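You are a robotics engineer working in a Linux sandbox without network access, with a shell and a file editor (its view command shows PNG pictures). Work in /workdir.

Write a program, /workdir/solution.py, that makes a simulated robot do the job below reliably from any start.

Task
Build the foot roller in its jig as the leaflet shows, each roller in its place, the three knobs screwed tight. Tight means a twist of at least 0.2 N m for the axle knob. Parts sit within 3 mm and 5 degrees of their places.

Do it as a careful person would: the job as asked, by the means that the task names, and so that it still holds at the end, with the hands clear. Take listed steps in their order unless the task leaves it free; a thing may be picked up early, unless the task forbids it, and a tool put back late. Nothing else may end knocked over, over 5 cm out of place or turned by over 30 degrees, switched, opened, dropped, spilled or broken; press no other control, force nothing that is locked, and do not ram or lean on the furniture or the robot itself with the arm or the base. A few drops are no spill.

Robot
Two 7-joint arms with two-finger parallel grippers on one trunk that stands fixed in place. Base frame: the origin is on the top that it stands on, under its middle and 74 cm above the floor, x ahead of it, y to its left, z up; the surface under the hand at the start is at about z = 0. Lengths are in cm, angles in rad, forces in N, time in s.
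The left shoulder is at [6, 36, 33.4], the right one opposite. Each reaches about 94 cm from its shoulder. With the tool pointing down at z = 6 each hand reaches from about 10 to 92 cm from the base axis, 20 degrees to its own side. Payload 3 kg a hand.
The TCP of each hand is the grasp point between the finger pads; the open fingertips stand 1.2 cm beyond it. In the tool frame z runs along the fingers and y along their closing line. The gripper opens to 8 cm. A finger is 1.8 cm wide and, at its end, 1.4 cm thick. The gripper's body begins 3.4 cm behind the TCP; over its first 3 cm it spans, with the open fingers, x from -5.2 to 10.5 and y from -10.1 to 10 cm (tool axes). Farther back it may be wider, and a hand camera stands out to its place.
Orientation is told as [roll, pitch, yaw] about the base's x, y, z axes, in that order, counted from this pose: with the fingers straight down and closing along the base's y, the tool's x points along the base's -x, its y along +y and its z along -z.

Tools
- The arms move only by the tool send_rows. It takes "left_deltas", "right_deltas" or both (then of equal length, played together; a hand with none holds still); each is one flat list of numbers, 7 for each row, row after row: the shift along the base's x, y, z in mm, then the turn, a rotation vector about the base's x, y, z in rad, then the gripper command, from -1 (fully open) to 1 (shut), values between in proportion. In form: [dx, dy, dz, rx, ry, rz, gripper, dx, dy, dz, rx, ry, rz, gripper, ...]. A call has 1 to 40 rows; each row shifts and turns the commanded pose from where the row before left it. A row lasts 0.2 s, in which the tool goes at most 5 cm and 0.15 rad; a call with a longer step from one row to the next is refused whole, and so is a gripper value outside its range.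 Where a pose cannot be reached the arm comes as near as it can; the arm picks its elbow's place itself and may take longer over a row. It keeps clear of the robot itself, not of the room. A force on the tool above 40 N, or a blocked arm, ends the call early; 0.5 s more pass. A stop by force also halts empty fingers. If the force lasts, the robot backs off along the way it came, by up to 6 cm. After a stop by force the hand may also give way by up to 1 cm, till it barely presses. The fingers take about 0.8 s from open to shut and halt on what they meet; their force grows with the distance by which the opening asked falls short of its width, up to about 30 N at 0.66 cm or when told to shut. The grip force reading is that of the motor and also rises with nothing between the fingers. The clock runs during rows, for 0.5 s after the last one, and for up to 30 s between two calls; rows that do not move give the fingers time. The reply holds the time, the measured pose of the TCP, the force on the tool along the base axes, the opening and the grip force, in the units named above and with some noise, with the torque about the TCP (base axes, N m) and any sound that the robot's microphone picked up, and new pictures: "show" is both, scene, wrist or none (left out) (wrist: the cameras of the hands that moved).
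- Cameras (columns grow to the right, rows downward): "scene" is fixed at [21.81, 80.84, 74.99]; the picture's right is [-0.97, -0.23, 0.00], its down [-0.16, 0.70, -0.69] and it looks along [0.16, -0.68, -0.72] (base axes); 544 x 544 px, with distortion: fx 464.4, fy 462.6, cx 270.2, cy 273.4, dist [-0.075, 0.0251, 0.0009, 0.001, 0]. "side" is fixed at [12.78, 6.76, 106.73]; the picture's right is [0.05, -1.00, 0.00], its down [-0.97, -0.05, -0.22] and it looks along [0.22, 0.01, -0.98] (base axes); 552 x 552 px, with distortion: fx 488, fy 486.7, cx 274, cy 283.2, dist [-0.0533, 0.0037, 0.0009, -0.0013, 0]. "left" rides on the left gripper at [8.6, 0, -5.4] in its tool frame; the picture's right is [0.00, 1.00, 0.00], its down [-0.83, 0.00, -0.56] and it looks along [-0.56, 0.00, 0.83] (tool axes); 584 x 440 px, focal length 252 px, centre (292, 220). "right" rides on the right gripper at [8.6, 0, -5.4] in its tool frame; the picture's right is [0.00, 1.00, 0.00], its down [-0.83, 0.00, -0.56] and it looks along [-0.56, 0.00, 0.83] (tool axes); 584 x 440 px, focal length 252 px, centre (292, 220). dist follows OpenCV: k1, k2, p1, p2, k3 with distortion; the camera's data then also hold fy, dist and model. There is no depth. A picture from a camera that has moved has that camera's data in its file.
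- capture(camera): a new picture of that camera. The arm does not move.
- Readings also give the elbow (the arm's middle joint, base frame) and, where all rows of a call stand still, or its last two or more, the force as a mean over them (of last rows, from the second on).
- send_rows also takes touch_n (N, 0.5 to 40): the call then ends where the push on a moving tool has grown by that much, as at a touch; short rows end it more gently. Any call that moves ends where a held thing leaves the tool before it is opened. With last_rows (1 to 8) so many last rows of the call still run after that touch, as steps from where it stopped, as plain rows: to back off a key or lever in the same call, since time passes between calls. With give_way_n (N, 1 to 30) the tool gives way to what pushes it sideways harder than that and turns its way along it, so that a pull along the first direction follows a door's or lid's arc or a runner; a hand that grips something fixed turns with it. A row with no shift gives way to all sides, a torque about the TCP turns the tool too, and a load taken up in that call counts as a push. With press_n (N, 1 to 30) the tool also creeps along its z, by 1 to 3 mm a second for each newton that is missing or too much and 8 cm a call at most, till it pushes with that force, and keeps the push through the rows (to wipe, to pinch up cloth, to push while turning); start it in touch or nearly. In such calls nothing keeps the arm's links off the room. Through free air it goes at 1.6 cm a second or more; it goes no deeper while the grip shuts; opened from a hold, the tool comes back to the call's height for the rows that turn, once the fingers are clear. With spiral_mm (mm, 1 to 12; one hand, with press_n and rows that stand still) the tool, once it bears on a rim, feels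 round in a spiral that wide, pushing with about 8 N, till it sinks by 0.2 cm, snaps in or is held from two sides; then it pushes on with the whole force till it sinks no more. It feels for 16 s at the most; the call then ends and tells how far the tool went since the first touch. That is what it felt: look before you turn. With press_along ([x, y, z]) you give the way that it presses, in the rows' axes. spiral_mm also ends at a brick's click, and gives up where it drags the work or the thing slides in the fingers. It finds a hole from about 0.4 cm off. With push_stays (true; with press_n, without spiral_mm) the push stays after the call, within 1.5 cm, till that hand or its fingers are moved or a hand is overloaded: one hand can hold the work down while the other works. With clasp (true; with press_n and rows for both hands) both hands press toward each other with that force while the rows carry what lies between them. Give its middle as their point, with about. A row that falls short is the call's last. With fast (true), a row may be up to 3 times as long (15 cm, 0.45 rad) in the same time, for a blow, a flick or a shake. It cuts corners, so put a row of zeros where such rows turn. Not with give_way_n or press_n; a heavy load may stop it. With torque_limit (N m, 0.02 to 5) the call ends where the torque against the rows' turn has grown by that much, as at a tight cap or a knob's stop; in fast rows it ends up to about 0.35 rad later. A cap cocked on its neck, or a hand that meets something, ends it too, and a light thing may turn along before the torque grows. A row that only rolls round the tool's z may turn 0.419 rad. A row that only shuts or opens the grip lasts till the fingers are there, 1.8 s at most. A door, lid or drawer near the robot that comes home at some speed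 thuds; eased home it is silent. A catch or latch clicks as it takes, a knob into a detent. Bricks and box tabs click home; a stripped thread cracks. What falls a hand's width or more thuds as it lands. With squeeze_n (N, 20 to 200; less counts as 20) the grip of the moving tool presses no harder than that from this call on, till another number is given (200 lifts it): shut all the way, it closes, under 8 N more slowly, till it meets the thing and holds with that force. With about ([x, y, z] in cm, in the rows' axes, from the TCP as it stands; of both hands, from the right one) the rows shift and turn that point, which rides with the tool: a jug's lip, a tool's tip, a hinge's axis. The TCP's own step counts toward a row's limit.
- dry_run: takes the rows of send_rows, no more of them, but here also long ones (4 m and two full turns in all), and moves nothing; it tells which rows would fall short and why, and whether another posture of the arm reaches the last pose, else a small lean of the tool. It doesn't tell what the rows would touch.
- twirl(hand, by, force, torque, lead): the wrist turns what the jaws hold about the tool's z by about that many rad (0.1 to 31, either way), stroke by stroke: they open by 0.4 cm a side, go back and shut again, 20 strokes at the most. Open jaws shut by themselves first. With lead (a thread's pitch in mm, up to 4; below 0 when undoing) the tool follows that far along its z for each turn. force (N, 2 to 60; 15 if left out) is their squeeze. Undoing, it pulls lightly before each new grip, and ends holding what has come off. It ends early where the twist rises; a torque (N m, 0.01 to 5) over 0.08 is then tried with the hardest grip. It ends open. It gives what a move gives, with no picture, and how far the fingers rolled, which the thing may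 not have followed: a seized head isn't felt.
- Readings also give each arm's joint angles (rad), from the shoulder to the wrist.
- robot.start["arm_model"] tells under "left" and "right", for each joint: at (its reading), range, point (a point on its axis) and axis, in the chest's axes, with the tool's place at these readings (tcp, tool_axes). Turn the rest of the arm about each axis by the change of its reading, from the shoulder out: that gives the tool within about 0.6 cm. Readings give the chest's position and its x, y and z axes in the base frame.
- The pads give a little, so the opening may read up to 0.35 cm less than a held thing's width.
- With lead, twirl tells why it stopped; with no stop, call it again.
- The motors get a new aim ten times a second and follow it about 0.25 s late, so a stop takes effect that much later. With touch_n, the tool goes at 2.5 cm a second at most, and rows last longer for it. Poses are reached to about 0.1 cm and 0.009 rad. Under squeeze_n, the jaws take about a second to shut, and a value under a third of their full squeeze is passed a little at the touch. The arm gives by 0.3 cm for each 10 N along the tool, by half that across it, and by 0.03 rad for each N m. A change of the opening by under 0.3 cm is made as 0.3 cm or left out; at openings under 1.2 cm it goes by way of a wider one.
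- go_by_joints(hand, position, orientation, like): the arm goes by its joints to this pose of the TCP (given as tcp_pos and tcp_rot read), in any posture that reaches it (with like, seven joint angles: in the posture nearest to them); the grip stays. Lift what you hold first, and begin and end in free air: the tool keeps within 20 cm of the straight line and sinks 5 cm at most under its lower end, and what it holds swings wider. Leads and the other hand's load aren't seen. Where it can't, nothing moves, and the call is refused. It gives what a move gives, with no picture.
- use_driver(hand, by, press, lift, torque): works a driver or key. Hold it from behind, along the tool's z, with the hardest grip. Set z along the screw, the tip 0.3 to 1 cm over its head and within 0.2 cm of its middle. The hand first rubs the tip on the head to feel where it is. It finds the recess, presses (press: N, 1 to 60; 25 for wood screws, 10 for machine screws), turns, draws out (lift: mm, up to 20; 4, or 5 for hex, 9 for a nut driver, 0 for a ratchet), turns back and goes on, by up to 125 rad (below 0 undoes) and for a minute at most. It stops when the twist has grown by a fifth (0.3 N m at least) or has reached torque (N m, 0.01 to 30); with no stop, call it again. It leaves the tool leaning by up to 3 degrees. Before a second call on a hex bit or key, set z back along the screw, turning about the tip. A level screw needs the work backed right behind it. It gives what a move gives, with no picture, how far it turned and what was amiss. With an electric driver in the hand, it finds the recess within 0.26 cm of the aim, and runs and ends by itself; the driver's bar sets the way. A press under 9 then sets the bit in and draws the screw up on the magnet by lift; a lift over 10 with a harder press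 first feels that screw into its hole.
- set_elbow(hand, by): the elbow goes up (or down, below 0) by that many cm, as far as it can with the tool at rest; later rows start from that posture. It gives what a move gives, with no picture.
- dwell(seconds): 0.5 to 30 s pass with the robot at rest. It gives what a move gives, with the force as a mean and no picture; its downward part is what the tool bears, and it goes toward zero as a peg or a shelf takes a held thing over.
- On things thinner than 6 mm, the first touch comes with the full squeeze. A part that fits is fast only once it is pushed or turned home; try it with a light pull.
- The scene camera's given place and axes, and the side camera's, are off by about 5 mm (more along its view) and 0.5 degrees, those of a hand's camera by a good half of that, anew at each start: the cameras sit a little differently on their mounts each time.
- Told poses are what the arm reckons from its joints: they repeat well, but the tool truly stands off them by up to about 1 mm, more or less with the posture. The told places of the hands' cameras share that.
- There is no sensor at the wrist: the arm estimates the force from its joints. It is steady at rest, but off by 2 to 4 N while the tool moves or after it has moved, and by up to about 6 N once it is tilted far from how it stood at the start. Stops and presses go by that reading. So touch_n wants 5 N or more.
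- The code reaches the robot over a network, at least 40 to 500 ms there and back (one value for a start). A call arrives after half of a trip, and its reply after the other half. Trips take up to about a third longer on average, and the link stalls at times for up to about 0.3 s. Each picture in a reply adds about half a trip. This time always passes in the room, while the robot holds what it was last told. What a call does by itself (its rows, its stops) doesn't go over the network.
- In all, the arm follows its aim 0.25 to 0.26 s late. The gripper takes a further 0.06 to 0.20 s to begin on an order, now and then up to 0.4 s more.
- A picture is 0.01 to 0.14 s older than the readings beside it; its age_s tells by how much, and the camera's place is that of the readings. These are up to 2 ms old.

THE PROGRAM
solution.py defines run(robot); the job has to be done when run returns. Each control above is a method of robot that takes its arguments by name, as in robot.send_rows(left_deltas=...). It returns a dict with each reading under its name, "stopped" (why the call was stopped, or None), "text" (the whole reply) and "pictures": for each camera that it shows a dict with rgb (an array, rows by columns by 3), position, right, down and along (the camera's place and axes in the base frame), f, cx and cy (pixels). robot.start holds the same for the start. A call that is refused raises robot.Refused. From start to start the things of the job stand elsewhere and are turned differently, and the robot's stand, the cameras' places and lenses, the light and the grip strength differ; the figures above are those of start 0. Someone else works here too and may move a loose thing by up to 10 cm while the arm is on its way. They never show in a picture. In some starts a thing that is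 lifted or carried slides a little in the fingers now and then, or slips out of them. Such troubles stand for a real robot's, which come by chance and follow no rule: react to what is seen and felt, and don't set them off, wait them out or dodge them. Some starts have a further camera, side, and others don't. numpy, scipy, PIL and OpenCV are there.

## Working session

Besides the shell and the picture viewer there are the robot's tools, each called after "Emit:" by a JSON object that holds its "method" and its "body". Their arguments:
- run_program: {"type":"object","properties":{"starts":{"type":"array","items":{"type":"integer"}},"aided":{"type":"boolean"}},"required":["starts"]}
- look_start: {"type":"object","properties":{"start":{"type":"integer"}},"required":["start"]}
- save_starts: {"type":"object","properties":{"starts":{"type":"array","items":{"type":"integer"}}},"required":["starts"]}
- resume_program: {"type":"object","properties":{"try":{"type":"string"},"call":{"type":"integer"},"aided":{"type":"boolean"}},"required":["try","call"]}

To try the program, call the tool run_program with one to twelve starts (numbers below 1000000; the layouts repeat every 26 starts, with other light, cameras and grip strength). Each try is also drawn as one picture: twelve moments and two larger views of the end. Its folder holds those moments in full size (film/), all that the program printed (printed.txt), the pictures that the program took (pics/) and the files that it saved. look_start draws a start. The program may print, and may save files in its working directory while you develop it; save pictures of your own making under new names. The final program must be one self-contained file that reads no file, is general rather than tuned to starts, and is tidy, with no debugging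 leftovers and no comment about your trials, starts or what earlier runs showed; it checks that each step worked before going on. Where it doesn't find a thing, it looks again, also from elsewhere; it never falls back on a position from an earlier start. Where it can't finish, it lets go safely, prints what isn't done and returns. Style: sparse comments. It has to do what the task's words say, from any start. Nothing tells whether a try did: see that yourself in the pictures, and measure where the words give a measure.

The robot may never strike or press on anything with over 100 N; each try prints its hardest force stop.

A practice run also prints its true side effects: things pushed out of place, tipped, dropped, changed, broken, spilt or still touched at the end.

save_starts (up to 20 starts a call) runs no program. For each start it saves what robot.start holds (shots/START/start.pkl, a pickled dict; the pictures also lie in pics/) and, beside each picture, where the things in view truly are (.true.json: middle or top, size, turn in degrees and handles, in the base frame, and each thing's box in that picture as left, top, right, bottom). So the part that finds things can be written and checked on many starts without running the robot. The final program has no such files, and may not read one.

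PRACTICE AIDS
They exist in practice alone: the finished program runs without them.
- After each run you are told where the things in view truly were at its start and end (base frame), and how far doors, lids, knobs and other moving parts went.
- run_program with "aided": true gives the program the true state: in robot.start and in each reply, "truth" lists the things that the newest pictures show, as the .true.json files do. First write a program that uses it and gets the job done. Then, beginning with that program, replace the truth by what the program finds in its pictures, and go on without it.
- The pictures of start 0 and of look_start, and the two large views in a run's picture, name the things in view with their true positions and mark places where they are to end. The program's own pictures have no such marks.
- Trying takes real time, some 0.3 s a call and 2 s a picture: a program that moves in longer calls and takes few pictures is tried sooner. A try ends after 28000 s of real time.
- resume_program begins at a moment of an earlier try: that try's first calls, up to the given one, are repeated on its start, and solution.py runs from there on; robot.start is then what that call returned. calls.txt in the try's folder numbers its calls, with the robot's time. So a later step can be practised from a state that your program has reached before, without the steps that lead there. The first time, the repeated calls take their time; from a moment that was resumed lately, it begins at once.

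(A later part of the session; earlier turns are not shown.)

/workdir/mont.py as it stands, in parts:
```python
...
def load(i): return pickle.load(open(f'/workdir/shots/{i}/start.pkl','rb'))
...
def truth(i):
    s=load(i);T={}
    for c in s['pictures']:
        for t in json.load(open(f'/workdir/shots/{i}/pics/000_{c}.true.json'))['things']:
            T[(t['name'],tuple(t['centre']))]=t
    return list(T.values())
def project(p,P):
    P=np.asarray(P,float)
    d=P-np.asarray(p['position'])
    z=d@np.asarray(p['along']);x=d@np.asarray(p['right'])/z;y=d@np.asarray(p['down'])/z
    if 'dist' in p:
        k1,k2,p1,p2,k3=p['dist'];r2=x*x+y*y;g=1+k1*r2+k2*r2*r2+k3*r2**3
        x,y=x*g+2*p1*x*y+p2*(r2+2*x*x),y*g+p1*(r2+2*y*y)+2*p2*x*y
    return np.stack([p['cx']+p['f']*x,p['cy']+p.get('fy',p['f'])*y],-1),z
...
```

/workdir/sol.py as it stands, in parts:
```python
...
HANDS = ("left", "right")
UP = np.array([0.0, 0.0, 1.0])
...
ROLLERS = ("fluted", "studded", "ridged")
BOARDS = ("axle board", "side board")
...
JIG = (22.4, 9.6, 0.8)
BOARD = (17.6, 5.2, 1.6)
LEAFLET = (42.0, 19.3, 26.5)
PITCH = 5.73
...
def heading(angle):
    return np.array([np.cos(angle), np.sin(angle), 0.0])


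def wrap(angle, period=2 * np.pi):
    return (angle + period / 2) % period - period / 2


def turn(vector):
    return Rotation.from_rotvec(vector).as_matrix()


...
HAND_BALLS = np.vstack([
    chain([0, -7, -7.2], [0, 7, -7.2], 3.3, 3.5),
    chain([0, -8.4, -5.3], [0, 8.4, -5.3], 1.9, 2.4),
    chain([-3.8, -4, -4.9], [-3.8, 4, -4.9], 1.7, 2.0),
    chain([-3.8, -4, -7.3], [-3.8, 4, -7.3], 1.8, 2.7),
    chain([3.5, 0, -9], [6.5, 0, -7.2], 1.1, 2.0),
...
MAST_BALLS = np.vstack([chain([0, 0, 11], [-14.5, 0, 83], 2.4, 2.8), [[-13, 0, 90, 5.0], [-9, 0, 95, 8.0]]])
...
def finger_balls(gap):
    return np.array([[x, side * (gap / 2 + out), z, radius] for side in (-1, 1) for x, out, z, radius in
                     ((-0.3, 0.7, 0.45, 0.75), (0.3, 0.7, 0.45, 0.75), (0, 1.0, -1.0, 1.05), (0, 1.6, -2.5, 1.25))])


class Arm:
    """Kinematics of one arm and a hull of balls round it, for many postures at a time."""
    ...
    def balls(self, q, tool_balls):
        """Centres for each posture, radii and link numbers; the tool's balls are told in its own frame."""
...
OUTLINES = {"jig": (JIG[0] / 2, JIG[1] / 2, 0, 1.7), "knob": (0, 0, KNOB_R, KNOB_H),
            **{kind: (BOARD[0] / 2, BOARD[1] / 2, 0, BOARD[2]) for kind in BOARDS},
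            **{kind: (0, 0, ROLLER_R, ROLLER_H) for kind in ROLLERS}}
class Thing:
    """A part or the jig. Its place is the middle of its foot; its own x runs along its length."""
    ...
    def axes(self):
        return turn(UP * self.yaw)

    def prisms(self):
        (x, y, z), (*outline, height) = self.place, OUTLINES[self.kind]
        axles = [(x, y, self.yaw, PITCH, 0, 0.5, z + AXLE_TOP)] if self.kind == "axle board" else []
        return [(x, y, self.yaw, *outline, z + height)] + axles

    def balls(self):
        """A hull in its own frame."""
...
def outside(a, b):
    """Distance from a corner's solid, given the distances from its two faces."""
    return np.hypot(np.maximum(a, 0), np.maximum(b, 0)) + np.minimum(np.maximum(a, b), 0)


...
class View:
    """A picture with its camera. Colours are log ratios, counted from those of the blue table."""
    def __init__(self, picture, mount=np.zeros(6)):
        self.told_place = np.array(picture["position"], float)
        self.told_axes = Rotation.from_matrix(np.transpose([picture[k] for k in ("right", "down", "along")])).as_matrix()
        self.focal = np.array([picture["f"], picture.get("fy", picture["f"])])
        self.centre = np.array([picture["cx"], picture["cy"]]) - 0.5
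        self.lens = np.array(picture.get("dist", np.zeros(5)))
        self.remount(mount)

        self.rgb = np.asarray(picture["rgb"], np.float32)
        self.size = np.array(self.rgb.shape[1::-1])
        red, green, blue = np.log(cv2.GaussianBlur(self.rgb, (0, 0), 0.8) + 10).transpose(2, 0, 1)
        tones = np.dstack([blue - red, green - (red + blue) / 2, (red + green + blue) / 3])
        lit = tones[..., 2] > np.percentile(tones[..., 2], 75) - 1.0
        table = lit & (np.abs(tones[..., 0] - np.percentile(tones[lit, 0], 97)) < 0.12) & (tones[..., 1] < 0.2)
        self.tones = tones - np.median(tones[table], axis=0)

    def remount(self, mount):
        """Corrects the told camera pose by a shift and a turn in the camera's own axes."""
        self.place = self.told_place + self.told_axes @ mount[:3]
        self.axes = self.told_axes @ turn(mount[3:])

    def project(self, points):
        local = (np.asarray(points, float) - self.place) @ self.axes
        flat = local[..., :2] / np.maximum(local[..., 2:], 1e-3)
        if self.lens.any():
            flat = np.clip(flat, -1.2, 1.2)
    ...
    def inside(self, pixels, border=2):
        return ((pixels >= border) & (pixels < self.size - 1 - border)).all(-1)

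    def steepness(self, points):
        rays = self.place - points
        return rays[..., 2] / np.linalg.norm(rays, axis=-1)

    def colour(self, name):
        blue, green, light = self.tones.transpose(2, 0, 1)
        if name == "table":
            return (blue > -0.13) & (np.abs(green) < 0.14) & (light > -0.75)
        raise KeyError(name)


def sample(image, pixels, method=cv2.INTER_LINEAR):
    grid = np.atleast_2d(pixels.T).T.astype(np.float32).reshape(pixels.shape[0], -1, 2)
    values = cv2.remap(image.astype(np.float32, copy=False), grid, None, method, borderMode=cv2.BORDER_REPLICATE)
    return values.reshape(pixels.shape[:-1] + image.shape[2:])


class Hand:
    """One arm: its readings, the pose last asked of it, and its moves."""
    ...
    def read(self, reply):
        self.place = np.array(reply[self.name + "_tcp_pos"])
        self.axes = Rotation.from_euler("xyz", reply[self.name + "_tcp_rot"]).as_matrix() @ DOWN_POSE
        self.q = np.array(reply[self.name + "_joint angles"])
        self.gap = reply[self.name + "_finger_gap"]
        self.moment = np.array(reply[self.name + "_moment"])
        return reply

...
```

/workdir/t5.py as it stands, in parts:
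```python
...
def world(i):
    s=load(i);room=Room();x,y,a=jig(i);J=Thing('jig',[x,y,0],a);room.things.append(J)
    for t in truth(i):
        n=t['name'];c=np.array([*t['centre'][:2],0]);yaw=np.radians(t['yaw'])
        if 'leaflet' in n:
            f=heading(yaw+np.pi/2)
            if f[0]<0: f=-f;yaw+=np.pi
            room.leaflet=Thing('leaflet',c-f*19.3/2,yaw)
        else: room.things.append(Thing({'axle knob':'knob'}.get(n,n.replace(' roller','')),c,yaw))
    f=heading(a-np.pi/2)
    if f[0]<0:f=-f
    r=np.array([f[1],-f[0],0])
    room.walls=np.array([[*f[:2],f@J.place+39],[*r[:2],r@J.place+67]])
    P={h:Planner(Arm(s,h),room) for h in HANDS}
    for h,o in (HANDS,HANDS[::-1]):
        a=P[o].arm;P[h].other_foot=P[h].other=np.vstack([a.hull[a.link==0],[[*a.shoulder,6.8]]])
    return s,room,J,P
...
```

View /workdir/v/a.png

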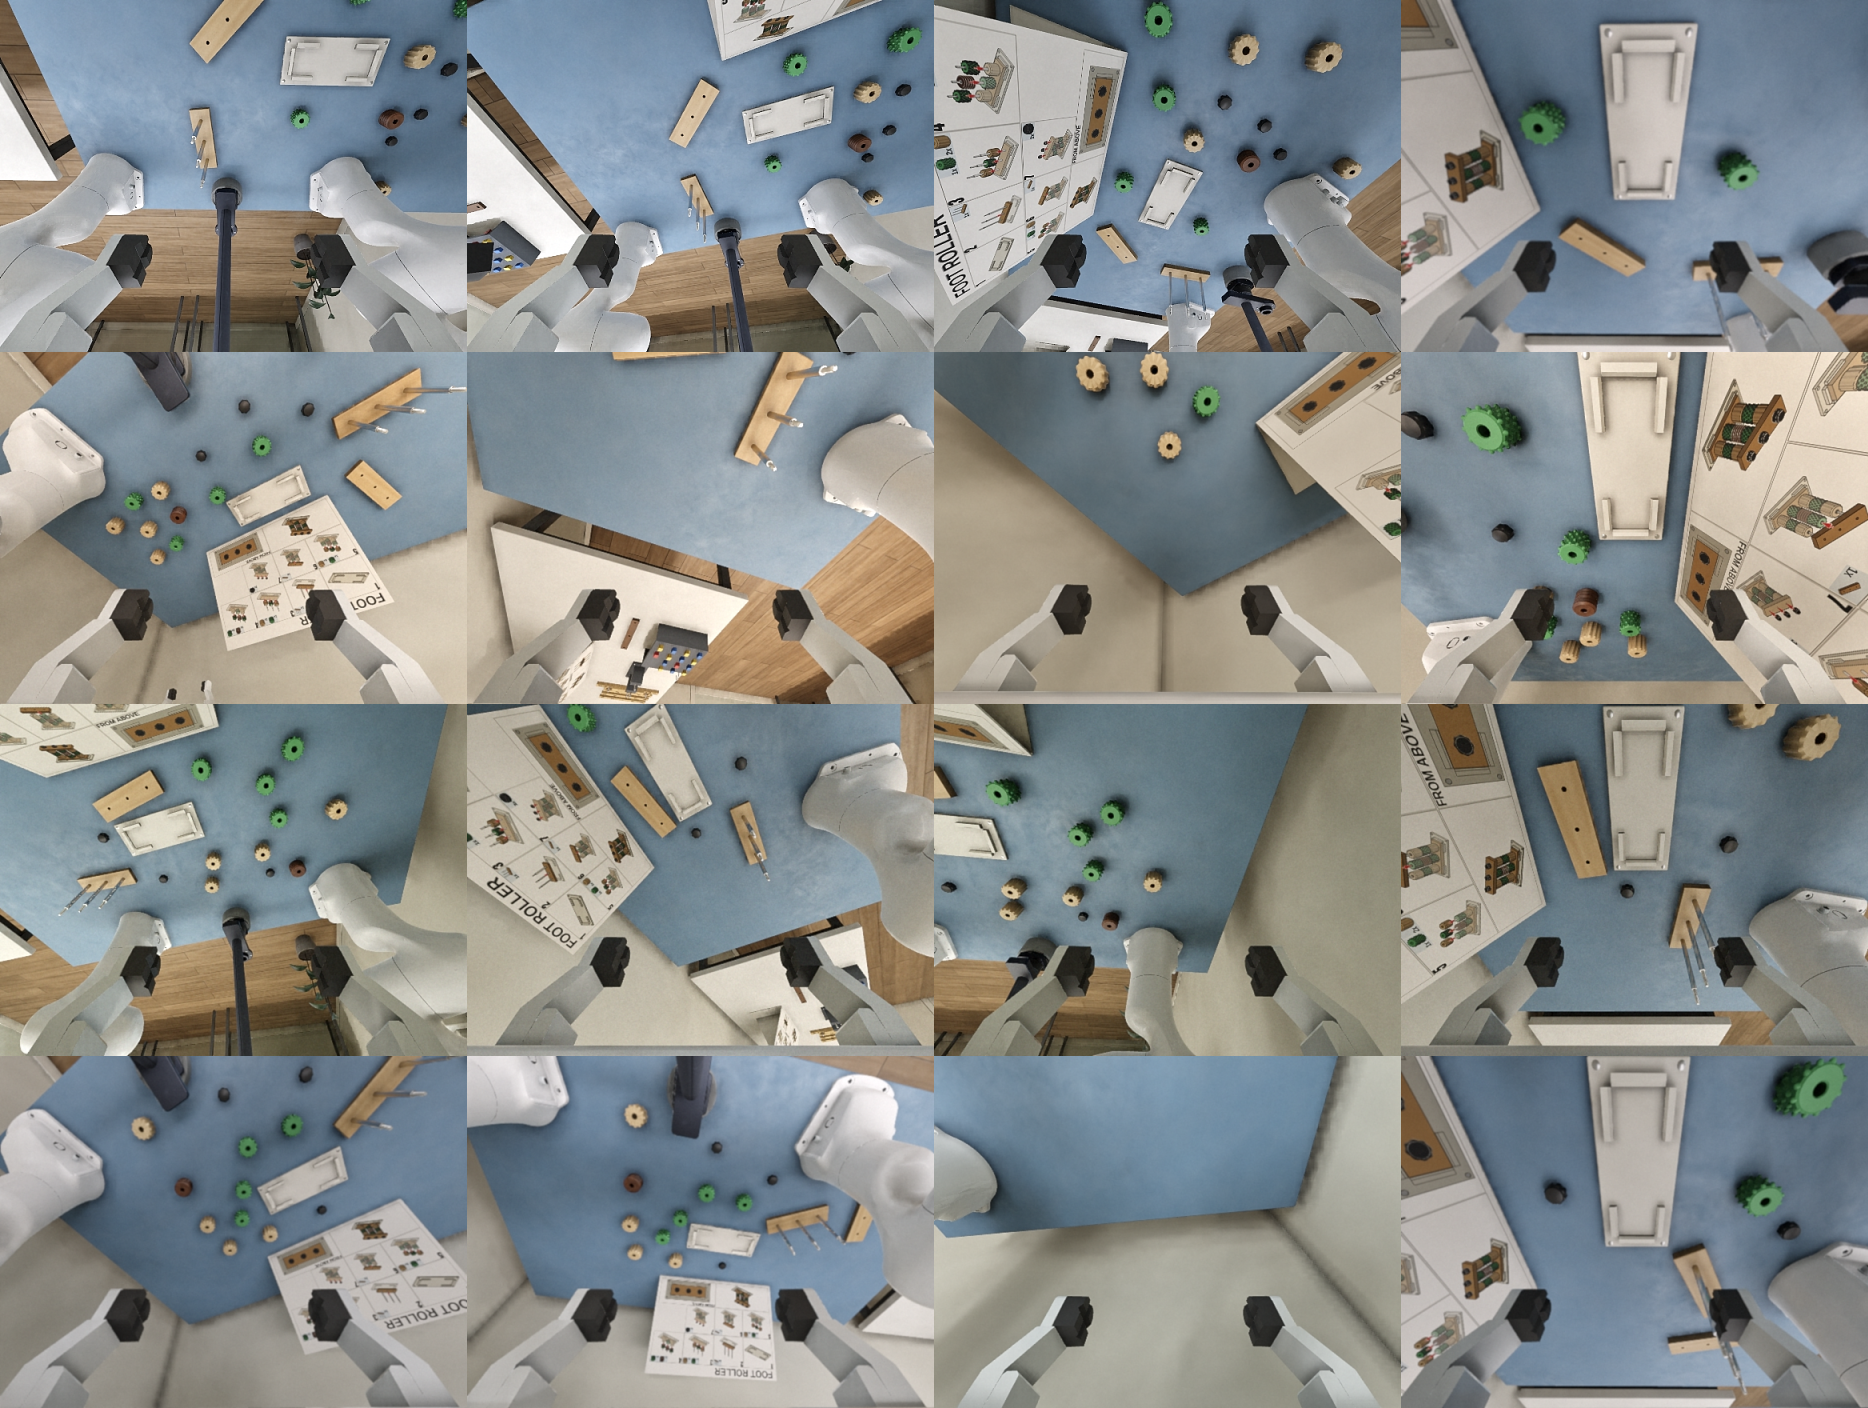

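```bash
cd /workdir && cat > dat.py <<'E'
from mont import *; from sol import *; from lay import jig
import t5
RUNS=(29,32,34,35,38,39,40,43,44,46,47,49)
def data(r): return pickle.load(open(f'/workdir/runs/010_start{r}/log.pkl','rb'))
def things(i):
    out=[];x,y,a=jig(i);out.append(Thing('jig',[x,y,0],a))
    for t in truth(i%26):
        n=t['name'];c=np.array([*t['centre'][:2],0]);yaw=np.radians(t['yaw'])
        if 'leaflet' in n:
            f=heading(yaw+np.pi/2)
            if f[0]<0: f=-f;yaw+=np.pi
            out.append(Thing('leaflet',c-f*19.3/2,yaw))
        else: out.append(Thing({'axle knob':'knob'}.get(n,n.replace(' roller','')),c,yaw))
    return out
np.set_printoptions(precision=2,suppress=True,linewidth=170)
E
python - <<'E'
from dat import *
S={}
for r in RUNS:
    st,log=data(r);T=things(r)
    for k,h,p,qs in log:
        v=View(p)
        for t in T:
            if t.kind=='leaflet': continue
            c=v.project(t.place)
            if not(30<c[0]<550 and 30<c[1]<260) or np.hypot(t.place[0]-6,abs(t.place[1])-36)<22 or t.place[0]<18 or v.steepness(t.place)<.65: continue
            a=np.arange(12)*np.pi/6;ring=np.c_[np.cos(a),np.sin(a),0*a]
            d=(v.place-t.place)*[1,1,0];d/=np.linalg.norm(d)
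            if t.kind in ROLLERS:
                sets={'top':t.place+ring*1.25+UP*3.6,'bore':t.place+ring*.1+UP*3.6,'shadow':t.place+ring*3.2}
                if v.steepness(t.place)<.8: sets['side']=t.place+d*2+UP*np.linspace(1,2.5,5)[:,None]
            elif t.kind=='knob': sets={'top':t.place+ring*.7+UP*1.2,'shadow':t.place+ring*2.2}
            elif t.kind=='jig': sets={'top':t.place+(ring*[9,3.8,0])@t.axes.T+UP*.8}
            else: sets={'top':t.place+(ring*[7.5,1.9,0])@t.axes.T+UP*1.6}
            for n,P in sets.items(): S.setdefault((t.kind,n),[]).append(sample(v.tones,v.project(P)))
for k in sorted(S):
    a=np.vstack(S[k]);print(k,len(S[k]),*np.percentile(a,[3,15,50,85,97],axis=0).T)
E
```

```text
('axle board', 'top') 24 [-0.82 -0.77 -0.65 -0.57 -0.4 ] [-0.01  0.01  0.02  0.04  0.05] [-0.2  -0.03  0.15  0.26  0.32]
('fluted', 'bore') 185 [-1.19 -1.05 -0.86 -0.69 -0.59] [-0.01  0.02  0.05  0.09  0.13] [-1.84 -1.57 -0.75  0.03  0.2 ]
('fluted', 'shadow') 185 [-0.76 -0.62  0.    0.04  0.06] [-0.01 -0.01  0.01  0.03  0.05] [-0.64 -0.36 -0.14  0.13  0.33]
('fluted', 'side') 88 [-0.84 -0.8  -0.74 -0.69 -0.59] [0.01 0.03 0.04 0.06 0.07] [-0.92 -0.67 -0.32 -0.08  0.09]
('fluted', 'top') 185 [-0.78 -0.72 -0.66 -0.57 -0.48] [0.   0.02 0.04 0.04 0.05] [-0.03  0.11  0.25  0.33  0.39]
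('jig', 'top') 162 [-0.44 -0.41 -0.37 -0.34 -0.3 ] [-0.02 -0.01 -0.01 -0.    0.01] [-0.23  0.14  0.36  0.46  0.52]
('knob', 'shadow') 220 [-0.34 -0.05 -0.    0.04  0.06] [-0.02 -0.01 -0.    0.01  0.01] [-0.59 -0.28 -0.1   0.04  0.2 ]
('knob', 'top') 220 [-0.39 -0.36 -0.32 -0.25 -0.07] [-0.04 -0.03 -0.02 -0.01  0.  ] [-1.15 -1.01 -0.77 -0.41 -0.22]
('ridged', 'bore') 31 [-1.14 -1.07 -0.91 -0.69 -0.5 ] [-0.2  -0.18 -0.13 -0.09 -0.07] [-2.27 -2.07 -1.67 -0.82 -0.6 ]
('ridged', 'shadow') 31 [-0.98 -0.74  0.02  0.05  0.07] [-0.11 -0.08 -0.    0.01  0.02] [-1.09 -0.63 -0.3  -0.11 -0.05]
('ridged', 'side') 17 [-0.88 -0.84 -0.73 -0.63 -0.58] [-0.12 -0.1  -0.09 -0.08 -0.07] [-1.44 -1.36 -1.01 -0.55 -0.44]
('ridged', 'top') 31 [-1.01 -0.96 -0.88 -0.76 -0.52] [-0.1  -0.09 -0.08 -0.07 -0.06] [-0.8  -0.71 -0.56 -0.44 -0.3 ]
('side board', 'top') 63 [-0.83 -0.76 -0.69 -0.6  -0.54] [0.01 0.02 0.04 0.05 0.06] [-0.01  0.11  0.22  0.31  0.37]
('studded', 'bore') 272 [-0.33 -0.28 -0.25 -0.22 -0.18] [0.3  0.4  0.52 0.66 0.79] [-2.32 -2.09 -1.37 -0.43 -0.11]
('studded', 'shadow') 272 [-0.27 -0.22  0.01  0.05  0.07] [-0.01  0.    0.01  0.35  0.47] [-0.63 -0.35 -0.16 -0.02  0.08]
('studded', 'side') 101 [-0.27 -0.24 -0.21 -0.18 -0.13] [0.38 0.44 0.5  0.55 0.58] [-1.39 -1.17 -0.87 -0.6  -0.42]
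('studded', 'top') 272 [-0.28 -0.27 -0.25 -0.22 -0.12] [0.24 0.31 0.4  0.45 0.48] [-0.38 -0.25 -0.1   0.02  0.11]
```

```bash
cd /workdir && python - <<'E'
s=open('src/e_view.py').read()
a=s.index("    def colour(self");b=s.index("def sample")
s=s[:a]+'''    def pixel_size(self, point):
        return np.linalg.norm(self.place - point) / self.focal[0]

    def cover(self, balls, solids=()):
        """Marks what the robot and other tall things hide."""
        hidden = np.zeros(self.rgb.shape[:2], np.uint8)
        depths = (balls[:, :3] - self.place) @ self.axes[:, 2]
        for pixel, depth, radius in zip(self.project(balls[:, :3]), depths, balls[:, 3]):
            if depth > radius + 1 and np.abs(pixel).max() < 1500:
                cv2.circle(hidden, tuple(int(v) for v in pixel), int(self.focal[0] * radius / depth), 1, -1)
        for points in solids:
            ahead = points[(points - self.place) @ self.axes[:, 2] > 2]
            if len(ahead) > 2:
                cv2.fillConvexPoly(hidden, cv2.convexHull(self.project(ahead).astype(np.int32)), 1)
        self.open = 1.0 - hidden.astype(np.float32)

    def shows(self, points, border=2):
        pixels = self.project(points)
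        return self.inside(pixels, border) & (sample(self.open, pixels) > 0.5)

    def share(self, colour, points):
        """How much of the given points has that colour."""
        return sample(self.colours[colour], self.project(points)).mean()


'''+s[b:]
s=s.replace('''        self.tones = tones - np.median(tones[table], axis=0)
''','''        self.tones = tones - np.median(tones[table], axis=0)
        blue, green, light = self.tones.transpose(2, 0, 1)
        grey = (blue > -0.5) & (blue < -0.13) & (np.abs(green) < 0.12)
        wood = (blue < -0.49) & (green > -0.035) & (green < 0.18)
        self.colours = {name: mask.astype(np.float32) for name, mask in {
            "table": (blue > -0.13) & (np.abs(green) < 0.14) & (light > -0.85),
            "jig": grey & (light > -0.2), "knob": grey & (light < -0.2), "studded": green > 0.18,
            "ridged": (blue < -0.49) & (green <= -0.035), "fluted": wood, "wood": wood}.items()}
        self.coolness = np.ascontiguousarray(self.rgb[..., 2] - self.rgb[..., 0])
        self.open = np.ones_like(self.coolness)
''')
a=s.index("def sample")
s=s[:a]+'''def sample(image, pixels, method=cv2.INTER_LINEAR):
    grid = np.ascontiguousarray(pixels.reshape(len(pixels) if pixels.ndim > 1 else 1, -1, 2), np.float32)
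    values = cv2.remap(image, grid, None, method, borderMode=cv2.BORDER_REPLICATE)
    return values.reshape(pixels.shape[:-1] + image.shape[2:])


'''
open('src/e_view.py','w').write(s)
s=open('src/c_room.py').read()
s=s.replace('''    def prisms(self):''','''    def world(self, points):
        return self.place + np.asarray(points) @ self.axes.T

    def prisms(self):''')
open('src/c_room.py','w').write(s)
E
cat > src/f_find.py <<'E'
def box(length, width, height):
    return np.array([[x * length / 2, y * width / 2, z] for z in (0, height) for x in (-1, 1) for y in (-1, 1)])


def rings(*profile, count=24):
    angles = np.arange(count) * 2 * np.pi / count
    return np.vstack([np.c_[r * np.cos(angles), r * np.sin(angles), np.full(count, z)] for r, z in profile])


SOLIDS = {"jig": box(*JIG), "knob": rings((1.3, 0), (1.3, 1.2), (0.9, 1.6)),
          "leaflet": np.array([[x * LEAFLET[0] / 2, y, z] for x in (-1, 1) for y, z in
                               ((0, 0), (LEAFLET[1] / 2, LEAFLET[2] / 2), LEAFLET[1:], (LEAFLET[1] - 3, 0))]),
          **{kind: box(*BOARD) for kind in BOARDS},
          **{kind: rings((1.7, 0), (2.1, 0.6), (2.1, 3.0), (1.7, 3.6)) for kind in ROLLERS}}


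def find_edges(view, points, reach, colour=None):
    """Follows the outline of a convex solid and seeks its edge in the picture, up to reach cm aside.

    Gives, for each spot on the outline: its weights on the points, the outward normal, the edge's pixel,
    and whether an edge was found. Without a colour, the edge is that between the table and anything else.
    """
    corners = view.project(points)
    order = cv2.convexHull(corners.astype(np.float32), returnPoints=False)[:, 0]
    sides = corners[np.roll(order, -1)] - corners[order]
    lengths = np.linalg.norm(sides, axis=1) + 1e-9
    run = np.linspace(0, lengths.sum(), int(np.clip(lengths.sum() / 3, 24, 240)), endpoint=False)
    side = np.searchsorted(np.cumsum(lengths), run, "right")
    part = ((run - (np.cumsum(lengths) - lengths)[side]) / lengths[side])[:, None]
    weights = np.eye(len(points))[order[side]] * (1 - part) + np.eye(len(points))[np.roll(order, -1)[side]] * part
    spots, along = view.project(weights @ points), sides[side] / lengths[side, None]
    normals = along[:, ::-1] * [1, -1]

    span = np.ceil(max(reach / view.pixel_size(points.mean(0)), 2.0)) + 1
    steps = np.arange(-span, span + 0.01, 0.25)
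    lines = spots[:, None] + normals[:, None] * steps[:, None]
    profile = sum(sample(view.coolness, lines + k * along[:, None], cv2.INTER_CUBIC) for k in (-1, 0, 1)) / 3
    own = view.colours[colour] if colour else 1 - view.colours["table"]
    inner, outer = (sample(own, lines[:, 4:-4] + k * normals[:, None]) for k in (-2.5, 3.5))
    slope = profile[:, 8:] - profile[:, :-8]
    rated = np.where((inner > 0.5) & (outer < 0.5), slope, 0)
    peak, rows = rated[:, 1:-1].argmax(1) + 1, np.arange(len(spots))
    before, top, after = (slope[rows, peak + k] for k in (-1, 0, 1))
    offsets = steps[peak + 4] + 0.125 * np.clip((before - after) / np.minimum(before - 2 * top + after, -1e-6), -1, 1)
    edges = spots + normals * offsets[:, None]
    found = (rated[rows, peak] > 3) & (top >= before) & (top >= after)
    return weights, normals, edges, found & view.inside(edges, 4) & (sample(view.open, edges) > 0.5)


def fit_outline(views, model, guess, reaches, colour=None, doubt=None):
    """Adjusts the values that model turns into a solid until its outline lies on the pictures' edges.

    Gives the values and the share of the outline that bears them out. Doubt is how far each may stray.
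    """
    values, support = np.array(guess, float), 0.0
    pull = 0.0 if doubt is None else 1 / np.asarray(doubt)
    for reach in reaches:
        points = model(values)
        seen = [(view, *find_edges(view, points, reach, colour)) for view in views]
        if sum(found.sum() for *_, found in seen) < 10:
            return values, 0.0
        pixel = np.mean([view.pixel_size(points.mean(0)) for view in views])

        def misses(trial):
            solid = model(trial)
            return np.concatenate([((view.project(weights[found] @ solid) - edges[found]) * normals[found]).sum(1)
                                   for view, weights, normals, edges, found in seen] + [pull * (trial - guess)])

        fit = least_squares(misses, values, loss="soft_l1" if reach == reaches[0] else "cauchy",
                            f_scale=max(0.4, 0.25 * reach / pixel), x_scale="jac", max_nfev=12, ftol=1e-3)
        values = fit.x
        support = (np.abs(fit.fun[:-len(values)]) < max(1.3, 0.25 / pixel)).sum() / sum(len(s[1]) for s in seen)
    return values, support


def fit_thing(views, thing, reaches=(1.0, 0.5), colour=None):
    """A copy of the thing, moved on its level to where the pictures show it, and the support for that."""
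    def placed(values):
        return Thing(thing.kind, [*values[:2], thing.place[2]], values[2] if len(values) > 2 else 0.0)

    guess = [*thing.place[:2]] + ([] if thing.kind in ROUND else [thing.yaw])
    values, support = fit_outline(views, lambda v: placed(v).world(SOLIDS[thing.kind]), guess, reaches, colour)
    return placed(values), support


def patch(step, yaw, length, width, centre=(0, 0), rounding=0.0, size=14):
    """A mask of a turned rectangle with round corners; its rows run along x, its columns along y."""
    ticks = np.arange(-round(size / step), round(size / step) + 1) * step
    points = np.stack(np.meshgrid(ticks, ticks, indexing="ij"), -1) @ turn(UP * yaw)[:2, :2] - centre
    return outside(np.abs(points[..., 0]) - length / 2, np.abs(points[..., 1]) - width / 2) <= rounding


def average(image, mask):
    return cv2.filter2D(image, -1, mask.astype(np.float32) / mask.sum(), borderType=cv2.BORDER_CONSTANT)


def peaks(scores, least, apart):
    """Cells of the local bests, the best first."""
    scores, cells = scores.copy(), []
    while scores.max() > least and len(cells) < 8:
        row, column = np.unravel_index(scores.argmax(), scores.shape)
        cells.append((row, column))
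        cv2.circle(scores, (int(column), int(row)), int(apart), -1.0, -1)
    return cells


def has_axles(view, board):
    """Whether thin rods stand out from their background where the board's axles would be."""
    rods = board.world([[x, 0, z] for x in (-PITCH, 0, PITCH) for z in np.arange(3.5, 12.6)])
    rods = rods[view.shows(rods, 8)]
    if len(rods) < 6:
        return None
    aside = np.cross(view.place - rods, UP)
    aside /= np.linalg.norm(aside, axis=1, keepdims=True)
    tones = sample(view.tones, view.project(rods[:, None] + aside[:, None] * np.c_[[-1.0, 1.0, -0.25, 0, 0.25]]))
    contrast = np.linalg.norm(tones[:, 2:, None] - tones[:, None, :2], axis=3).min(2).max(1)
    return np.median(contrast)


def find_things(view, with_jig=False):
    """The parts that a picture shows standing on the table."""
    step = 0.4
    ground = np.stack([*np.meshgrid(np.arange(-14, 90, step), np.arange(-100, 100, step), [1.2], indexing="ij")], -1)[:, :, 0]
    valid = view.shows(ground) & (view.steepness(ground) > 0.5)
    if valid.sum() < 500:
        return []
    column, row, columns, rows = cv2.boundingRect(valid.astype(np.uint8))
    ground, valid = (grid[row:row + rows, column:column + columns] for grid in (ground, valid))
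    pixels = view.project(ground)
    maps = {name: sample(mask, pixels) * valid for name, mask in view.colours.items()}

    guesses, yaws = [], np.arange(30) * np.pi / 30
    for kind, colour, (length, width, _) in [("side board", "wood", BOARD)] + [("jig", "jig", JIG)] * with_jig:
        scores = []
        for yaw in yaws:
            inner = patch(step, yaw, length, width)
            band = patch(step, yaw, length + 3, width + 3) & ~inner
            scores.append(average(maps[colour] - maps["table"], inner) + average(maps["table"] - maps[colour], band) / 2)
        scores = np.array(scores)
        guesses += [Thing(kind, ground[cell] * [1, 1, 0], yaws[scores[(..., *cell)].argmax()])
                    for cell in peaks(scores.max(0), 0.72, 4.5 / step)]
    for kind in ROUND:
        radius = OUTLINES[kind][2]
        inner = patch(step, 0, 0, 0, rounding=radius, size=4.4)
        band = patch(step, 0, 0, 0, rounding=radius + 1.6, size=4.4) & ~inner
        scores = average(maps[kind], inner) + average(maps["table"] - maps[kind], band) / 2
        guesses += [Thing(kind, ground[cell] * [1, 1, 0]) for cell in peaks(scores, 0.72, 1.7 * radius / step)]

    things = []
    for guess in guesses:
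        thing, support = fit_thing([view], guess)
        thing.support=support
        if support > 0.3 and np.linalg.norm(thing.place - guess.place) < 2.5:
            if thing.kind in BOARDS:
                thing.ax=has_axles(view, thing)
            things.append(thing)
    return things


E
sed -i 's/^BOARDS = .*/&\nROUND = (*ROLLERS, "knob")/' src/a_head.py
cat src/*.py > sol.py; cat > t6.py <<'E'
from dat import *
import time,sys
from multiprocessing import Pool
def one(r):
    st,log=data(r);T=things(r);arms=[Arm(st,h) for h in HANDS];out=[]
    tb=np.vstack([HAND_BALLS,finger_balls(8)])
    L=[(c,c,p,[np.array(st[h+'_joint angles']) for h in HANDS]) for c,p in st['pictures'].items()]+log
    for n,(k,h,p,qs) in enumerate(L):
        t0=time.time();v=View(p);B=[MAST_BALLS]
        for a,q in zip(arms,qs):
            c,rr,_=a.balls(q,tb);B.append(np.c_[c[0],rr])
        v.cover(np.vstack(B));D=find_things(v,True);dt=time.time()-t0
        for d in D:
            m=[t for t in T if (t.kind==d.kind or (t.kind in BOARDS and d.kind in BOARDS)) and np.linalg.norm(t.place-d.place)<3]
            out.append((r,n,k,d.kind,m[0].kind if m else None,d.support,d.place-(m[0].place if m else 0),getattr(d,'ax',None),dt,np.degrees(wrap(d.yaw-m[0].yaw,np.pi)) if m else 0))
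        for t in T:
            if t.kind!='leaflet' and v.shows(t.world(SOLIDS[t.kind]),4).all() and v.steepness(t.place)>.55 and not any(np.linalg.norm(t.place-d.place)<3 for d in D):
                out.append((r,n,k,None,t.kind,0,t.place,v.steepness(t.place),dt,0))
    return out
O=sum(Pool(2).map(one,RUNS),[])
pickle.dump(O,open('v/det.pkl','wb'))
print('time',np.mean([o[8] for o in O]))
for kind in ('jig',*BOARDS,*ROUND):
    g=[o for o in O if o[4]==kind and o[3]];m=[o for o in O if o[4]==kind and not o[3]]
    print(kind,len(g),'missed',len(m),'support',np.percentile([o[5] for o in g],[2,10,50]),'err',np.percentile([np.linalg.norm(o[6]) for o in g if o[2] not in('scene','side')],[50,90,100]),'yaw',np.percentile([abs(o[9]) for o in g],[50,100]))
    if kind in BOARDS: print('   ax',np.percentile([o[7] for o in g if o[7] is not None],[0,2,10,50,90,98,100]),sum(o[7] is None for o in g))
F=[o for o in O if o[4] is None];print('false',len(F))
for o in sorted(F,key=lambda o:-o[5])[:14]: print(o[:5],round(o[5],2),o[6])
E
python t6.py
```

```text
time 0.4766336095813657
jig 203 missed 0 support [0.52 0.59 0.97] err [1.07 2.01 3.  ] yaw [0.13 1.5 ]
axle board 111 missed 0 support [0.41 0.51 0.83] err [0.36 0.77 2.95] yaw [0.41 7.09]
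   ax [0.03 0.19 0.22 0.34 0.42 0.46 0.5 ] 3
side board 134 missed 0 support [0.43 0.57 0.89] err [0.36 1.93 2.99] yaw [0.36 1.94]
   ax [0.01 0.01 0.01 0.03 0.06 0.1  0.12] 1
fluted 519 missed 1 support [0.36 0.54 0.92] err [0.37 0.75 1.63] yaw [50. 90.]
studded 651 missed 7 support [0.32 0.4  0.93] err [0.37 0.8  2.19] yaw [51. 89.]
ridged 136 missed 1 support [0.41 0.48 0.84] err [0.38 0.82 1.55] yaw [38. 81.]
knob 452 missed 0 support [0.54 0.67 1.  ] err [0.29 0.63 1.54] yaw [35. 90.]
false 861
(35, 4, 'survey', 'knob', None) 0.71 [-4.17 -4.    0.  ]
(46, 0, 'scene', 'fluted', None) 0.71 [29.87 36.46  0.  ]
(46, 0, 'scene', 'fluted', None) 0.71 [43.28 50.7   0.  ]
(46, 5, 'survey', 'fluted', None) 0.71 [49.36 37.59  0.  ]
(46, 0, 'scene', 'fluted', None) 0.67 [51.4  39.48  0.  ]
(44, 9, 'jig', 'side board', None) 0.62 [47.79 10.75  0.  ]
(35, 0, 'scene', 'jig', None) 0.62 [ 36.57 -27.17   0.  ]
(40, 0, 'scene', 'side board', None) 0.62 [51.32 34.37  0.  ]
(39, 0, 'scene', 'side board', None) 0.61 [32.3  35.92  0.  ]
(44, 11, 'jig', 'side board', None) 0.6 [47.16 17.92  0.  ]
(32, 4, 'survey', 'side board', None) 0.6 [34.1  37.71  0.  ]
(34, 10, 'jig', 'side board', None) 0.6 [32.17  6.58  0.  ]
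(39, 16, 'jig', 'jig', None) 0.6 [37.63  4.4   0.  ]
(38, 4, 'survey', 'jig', None) 0.6 [37.02 11.65  0.  ]
```

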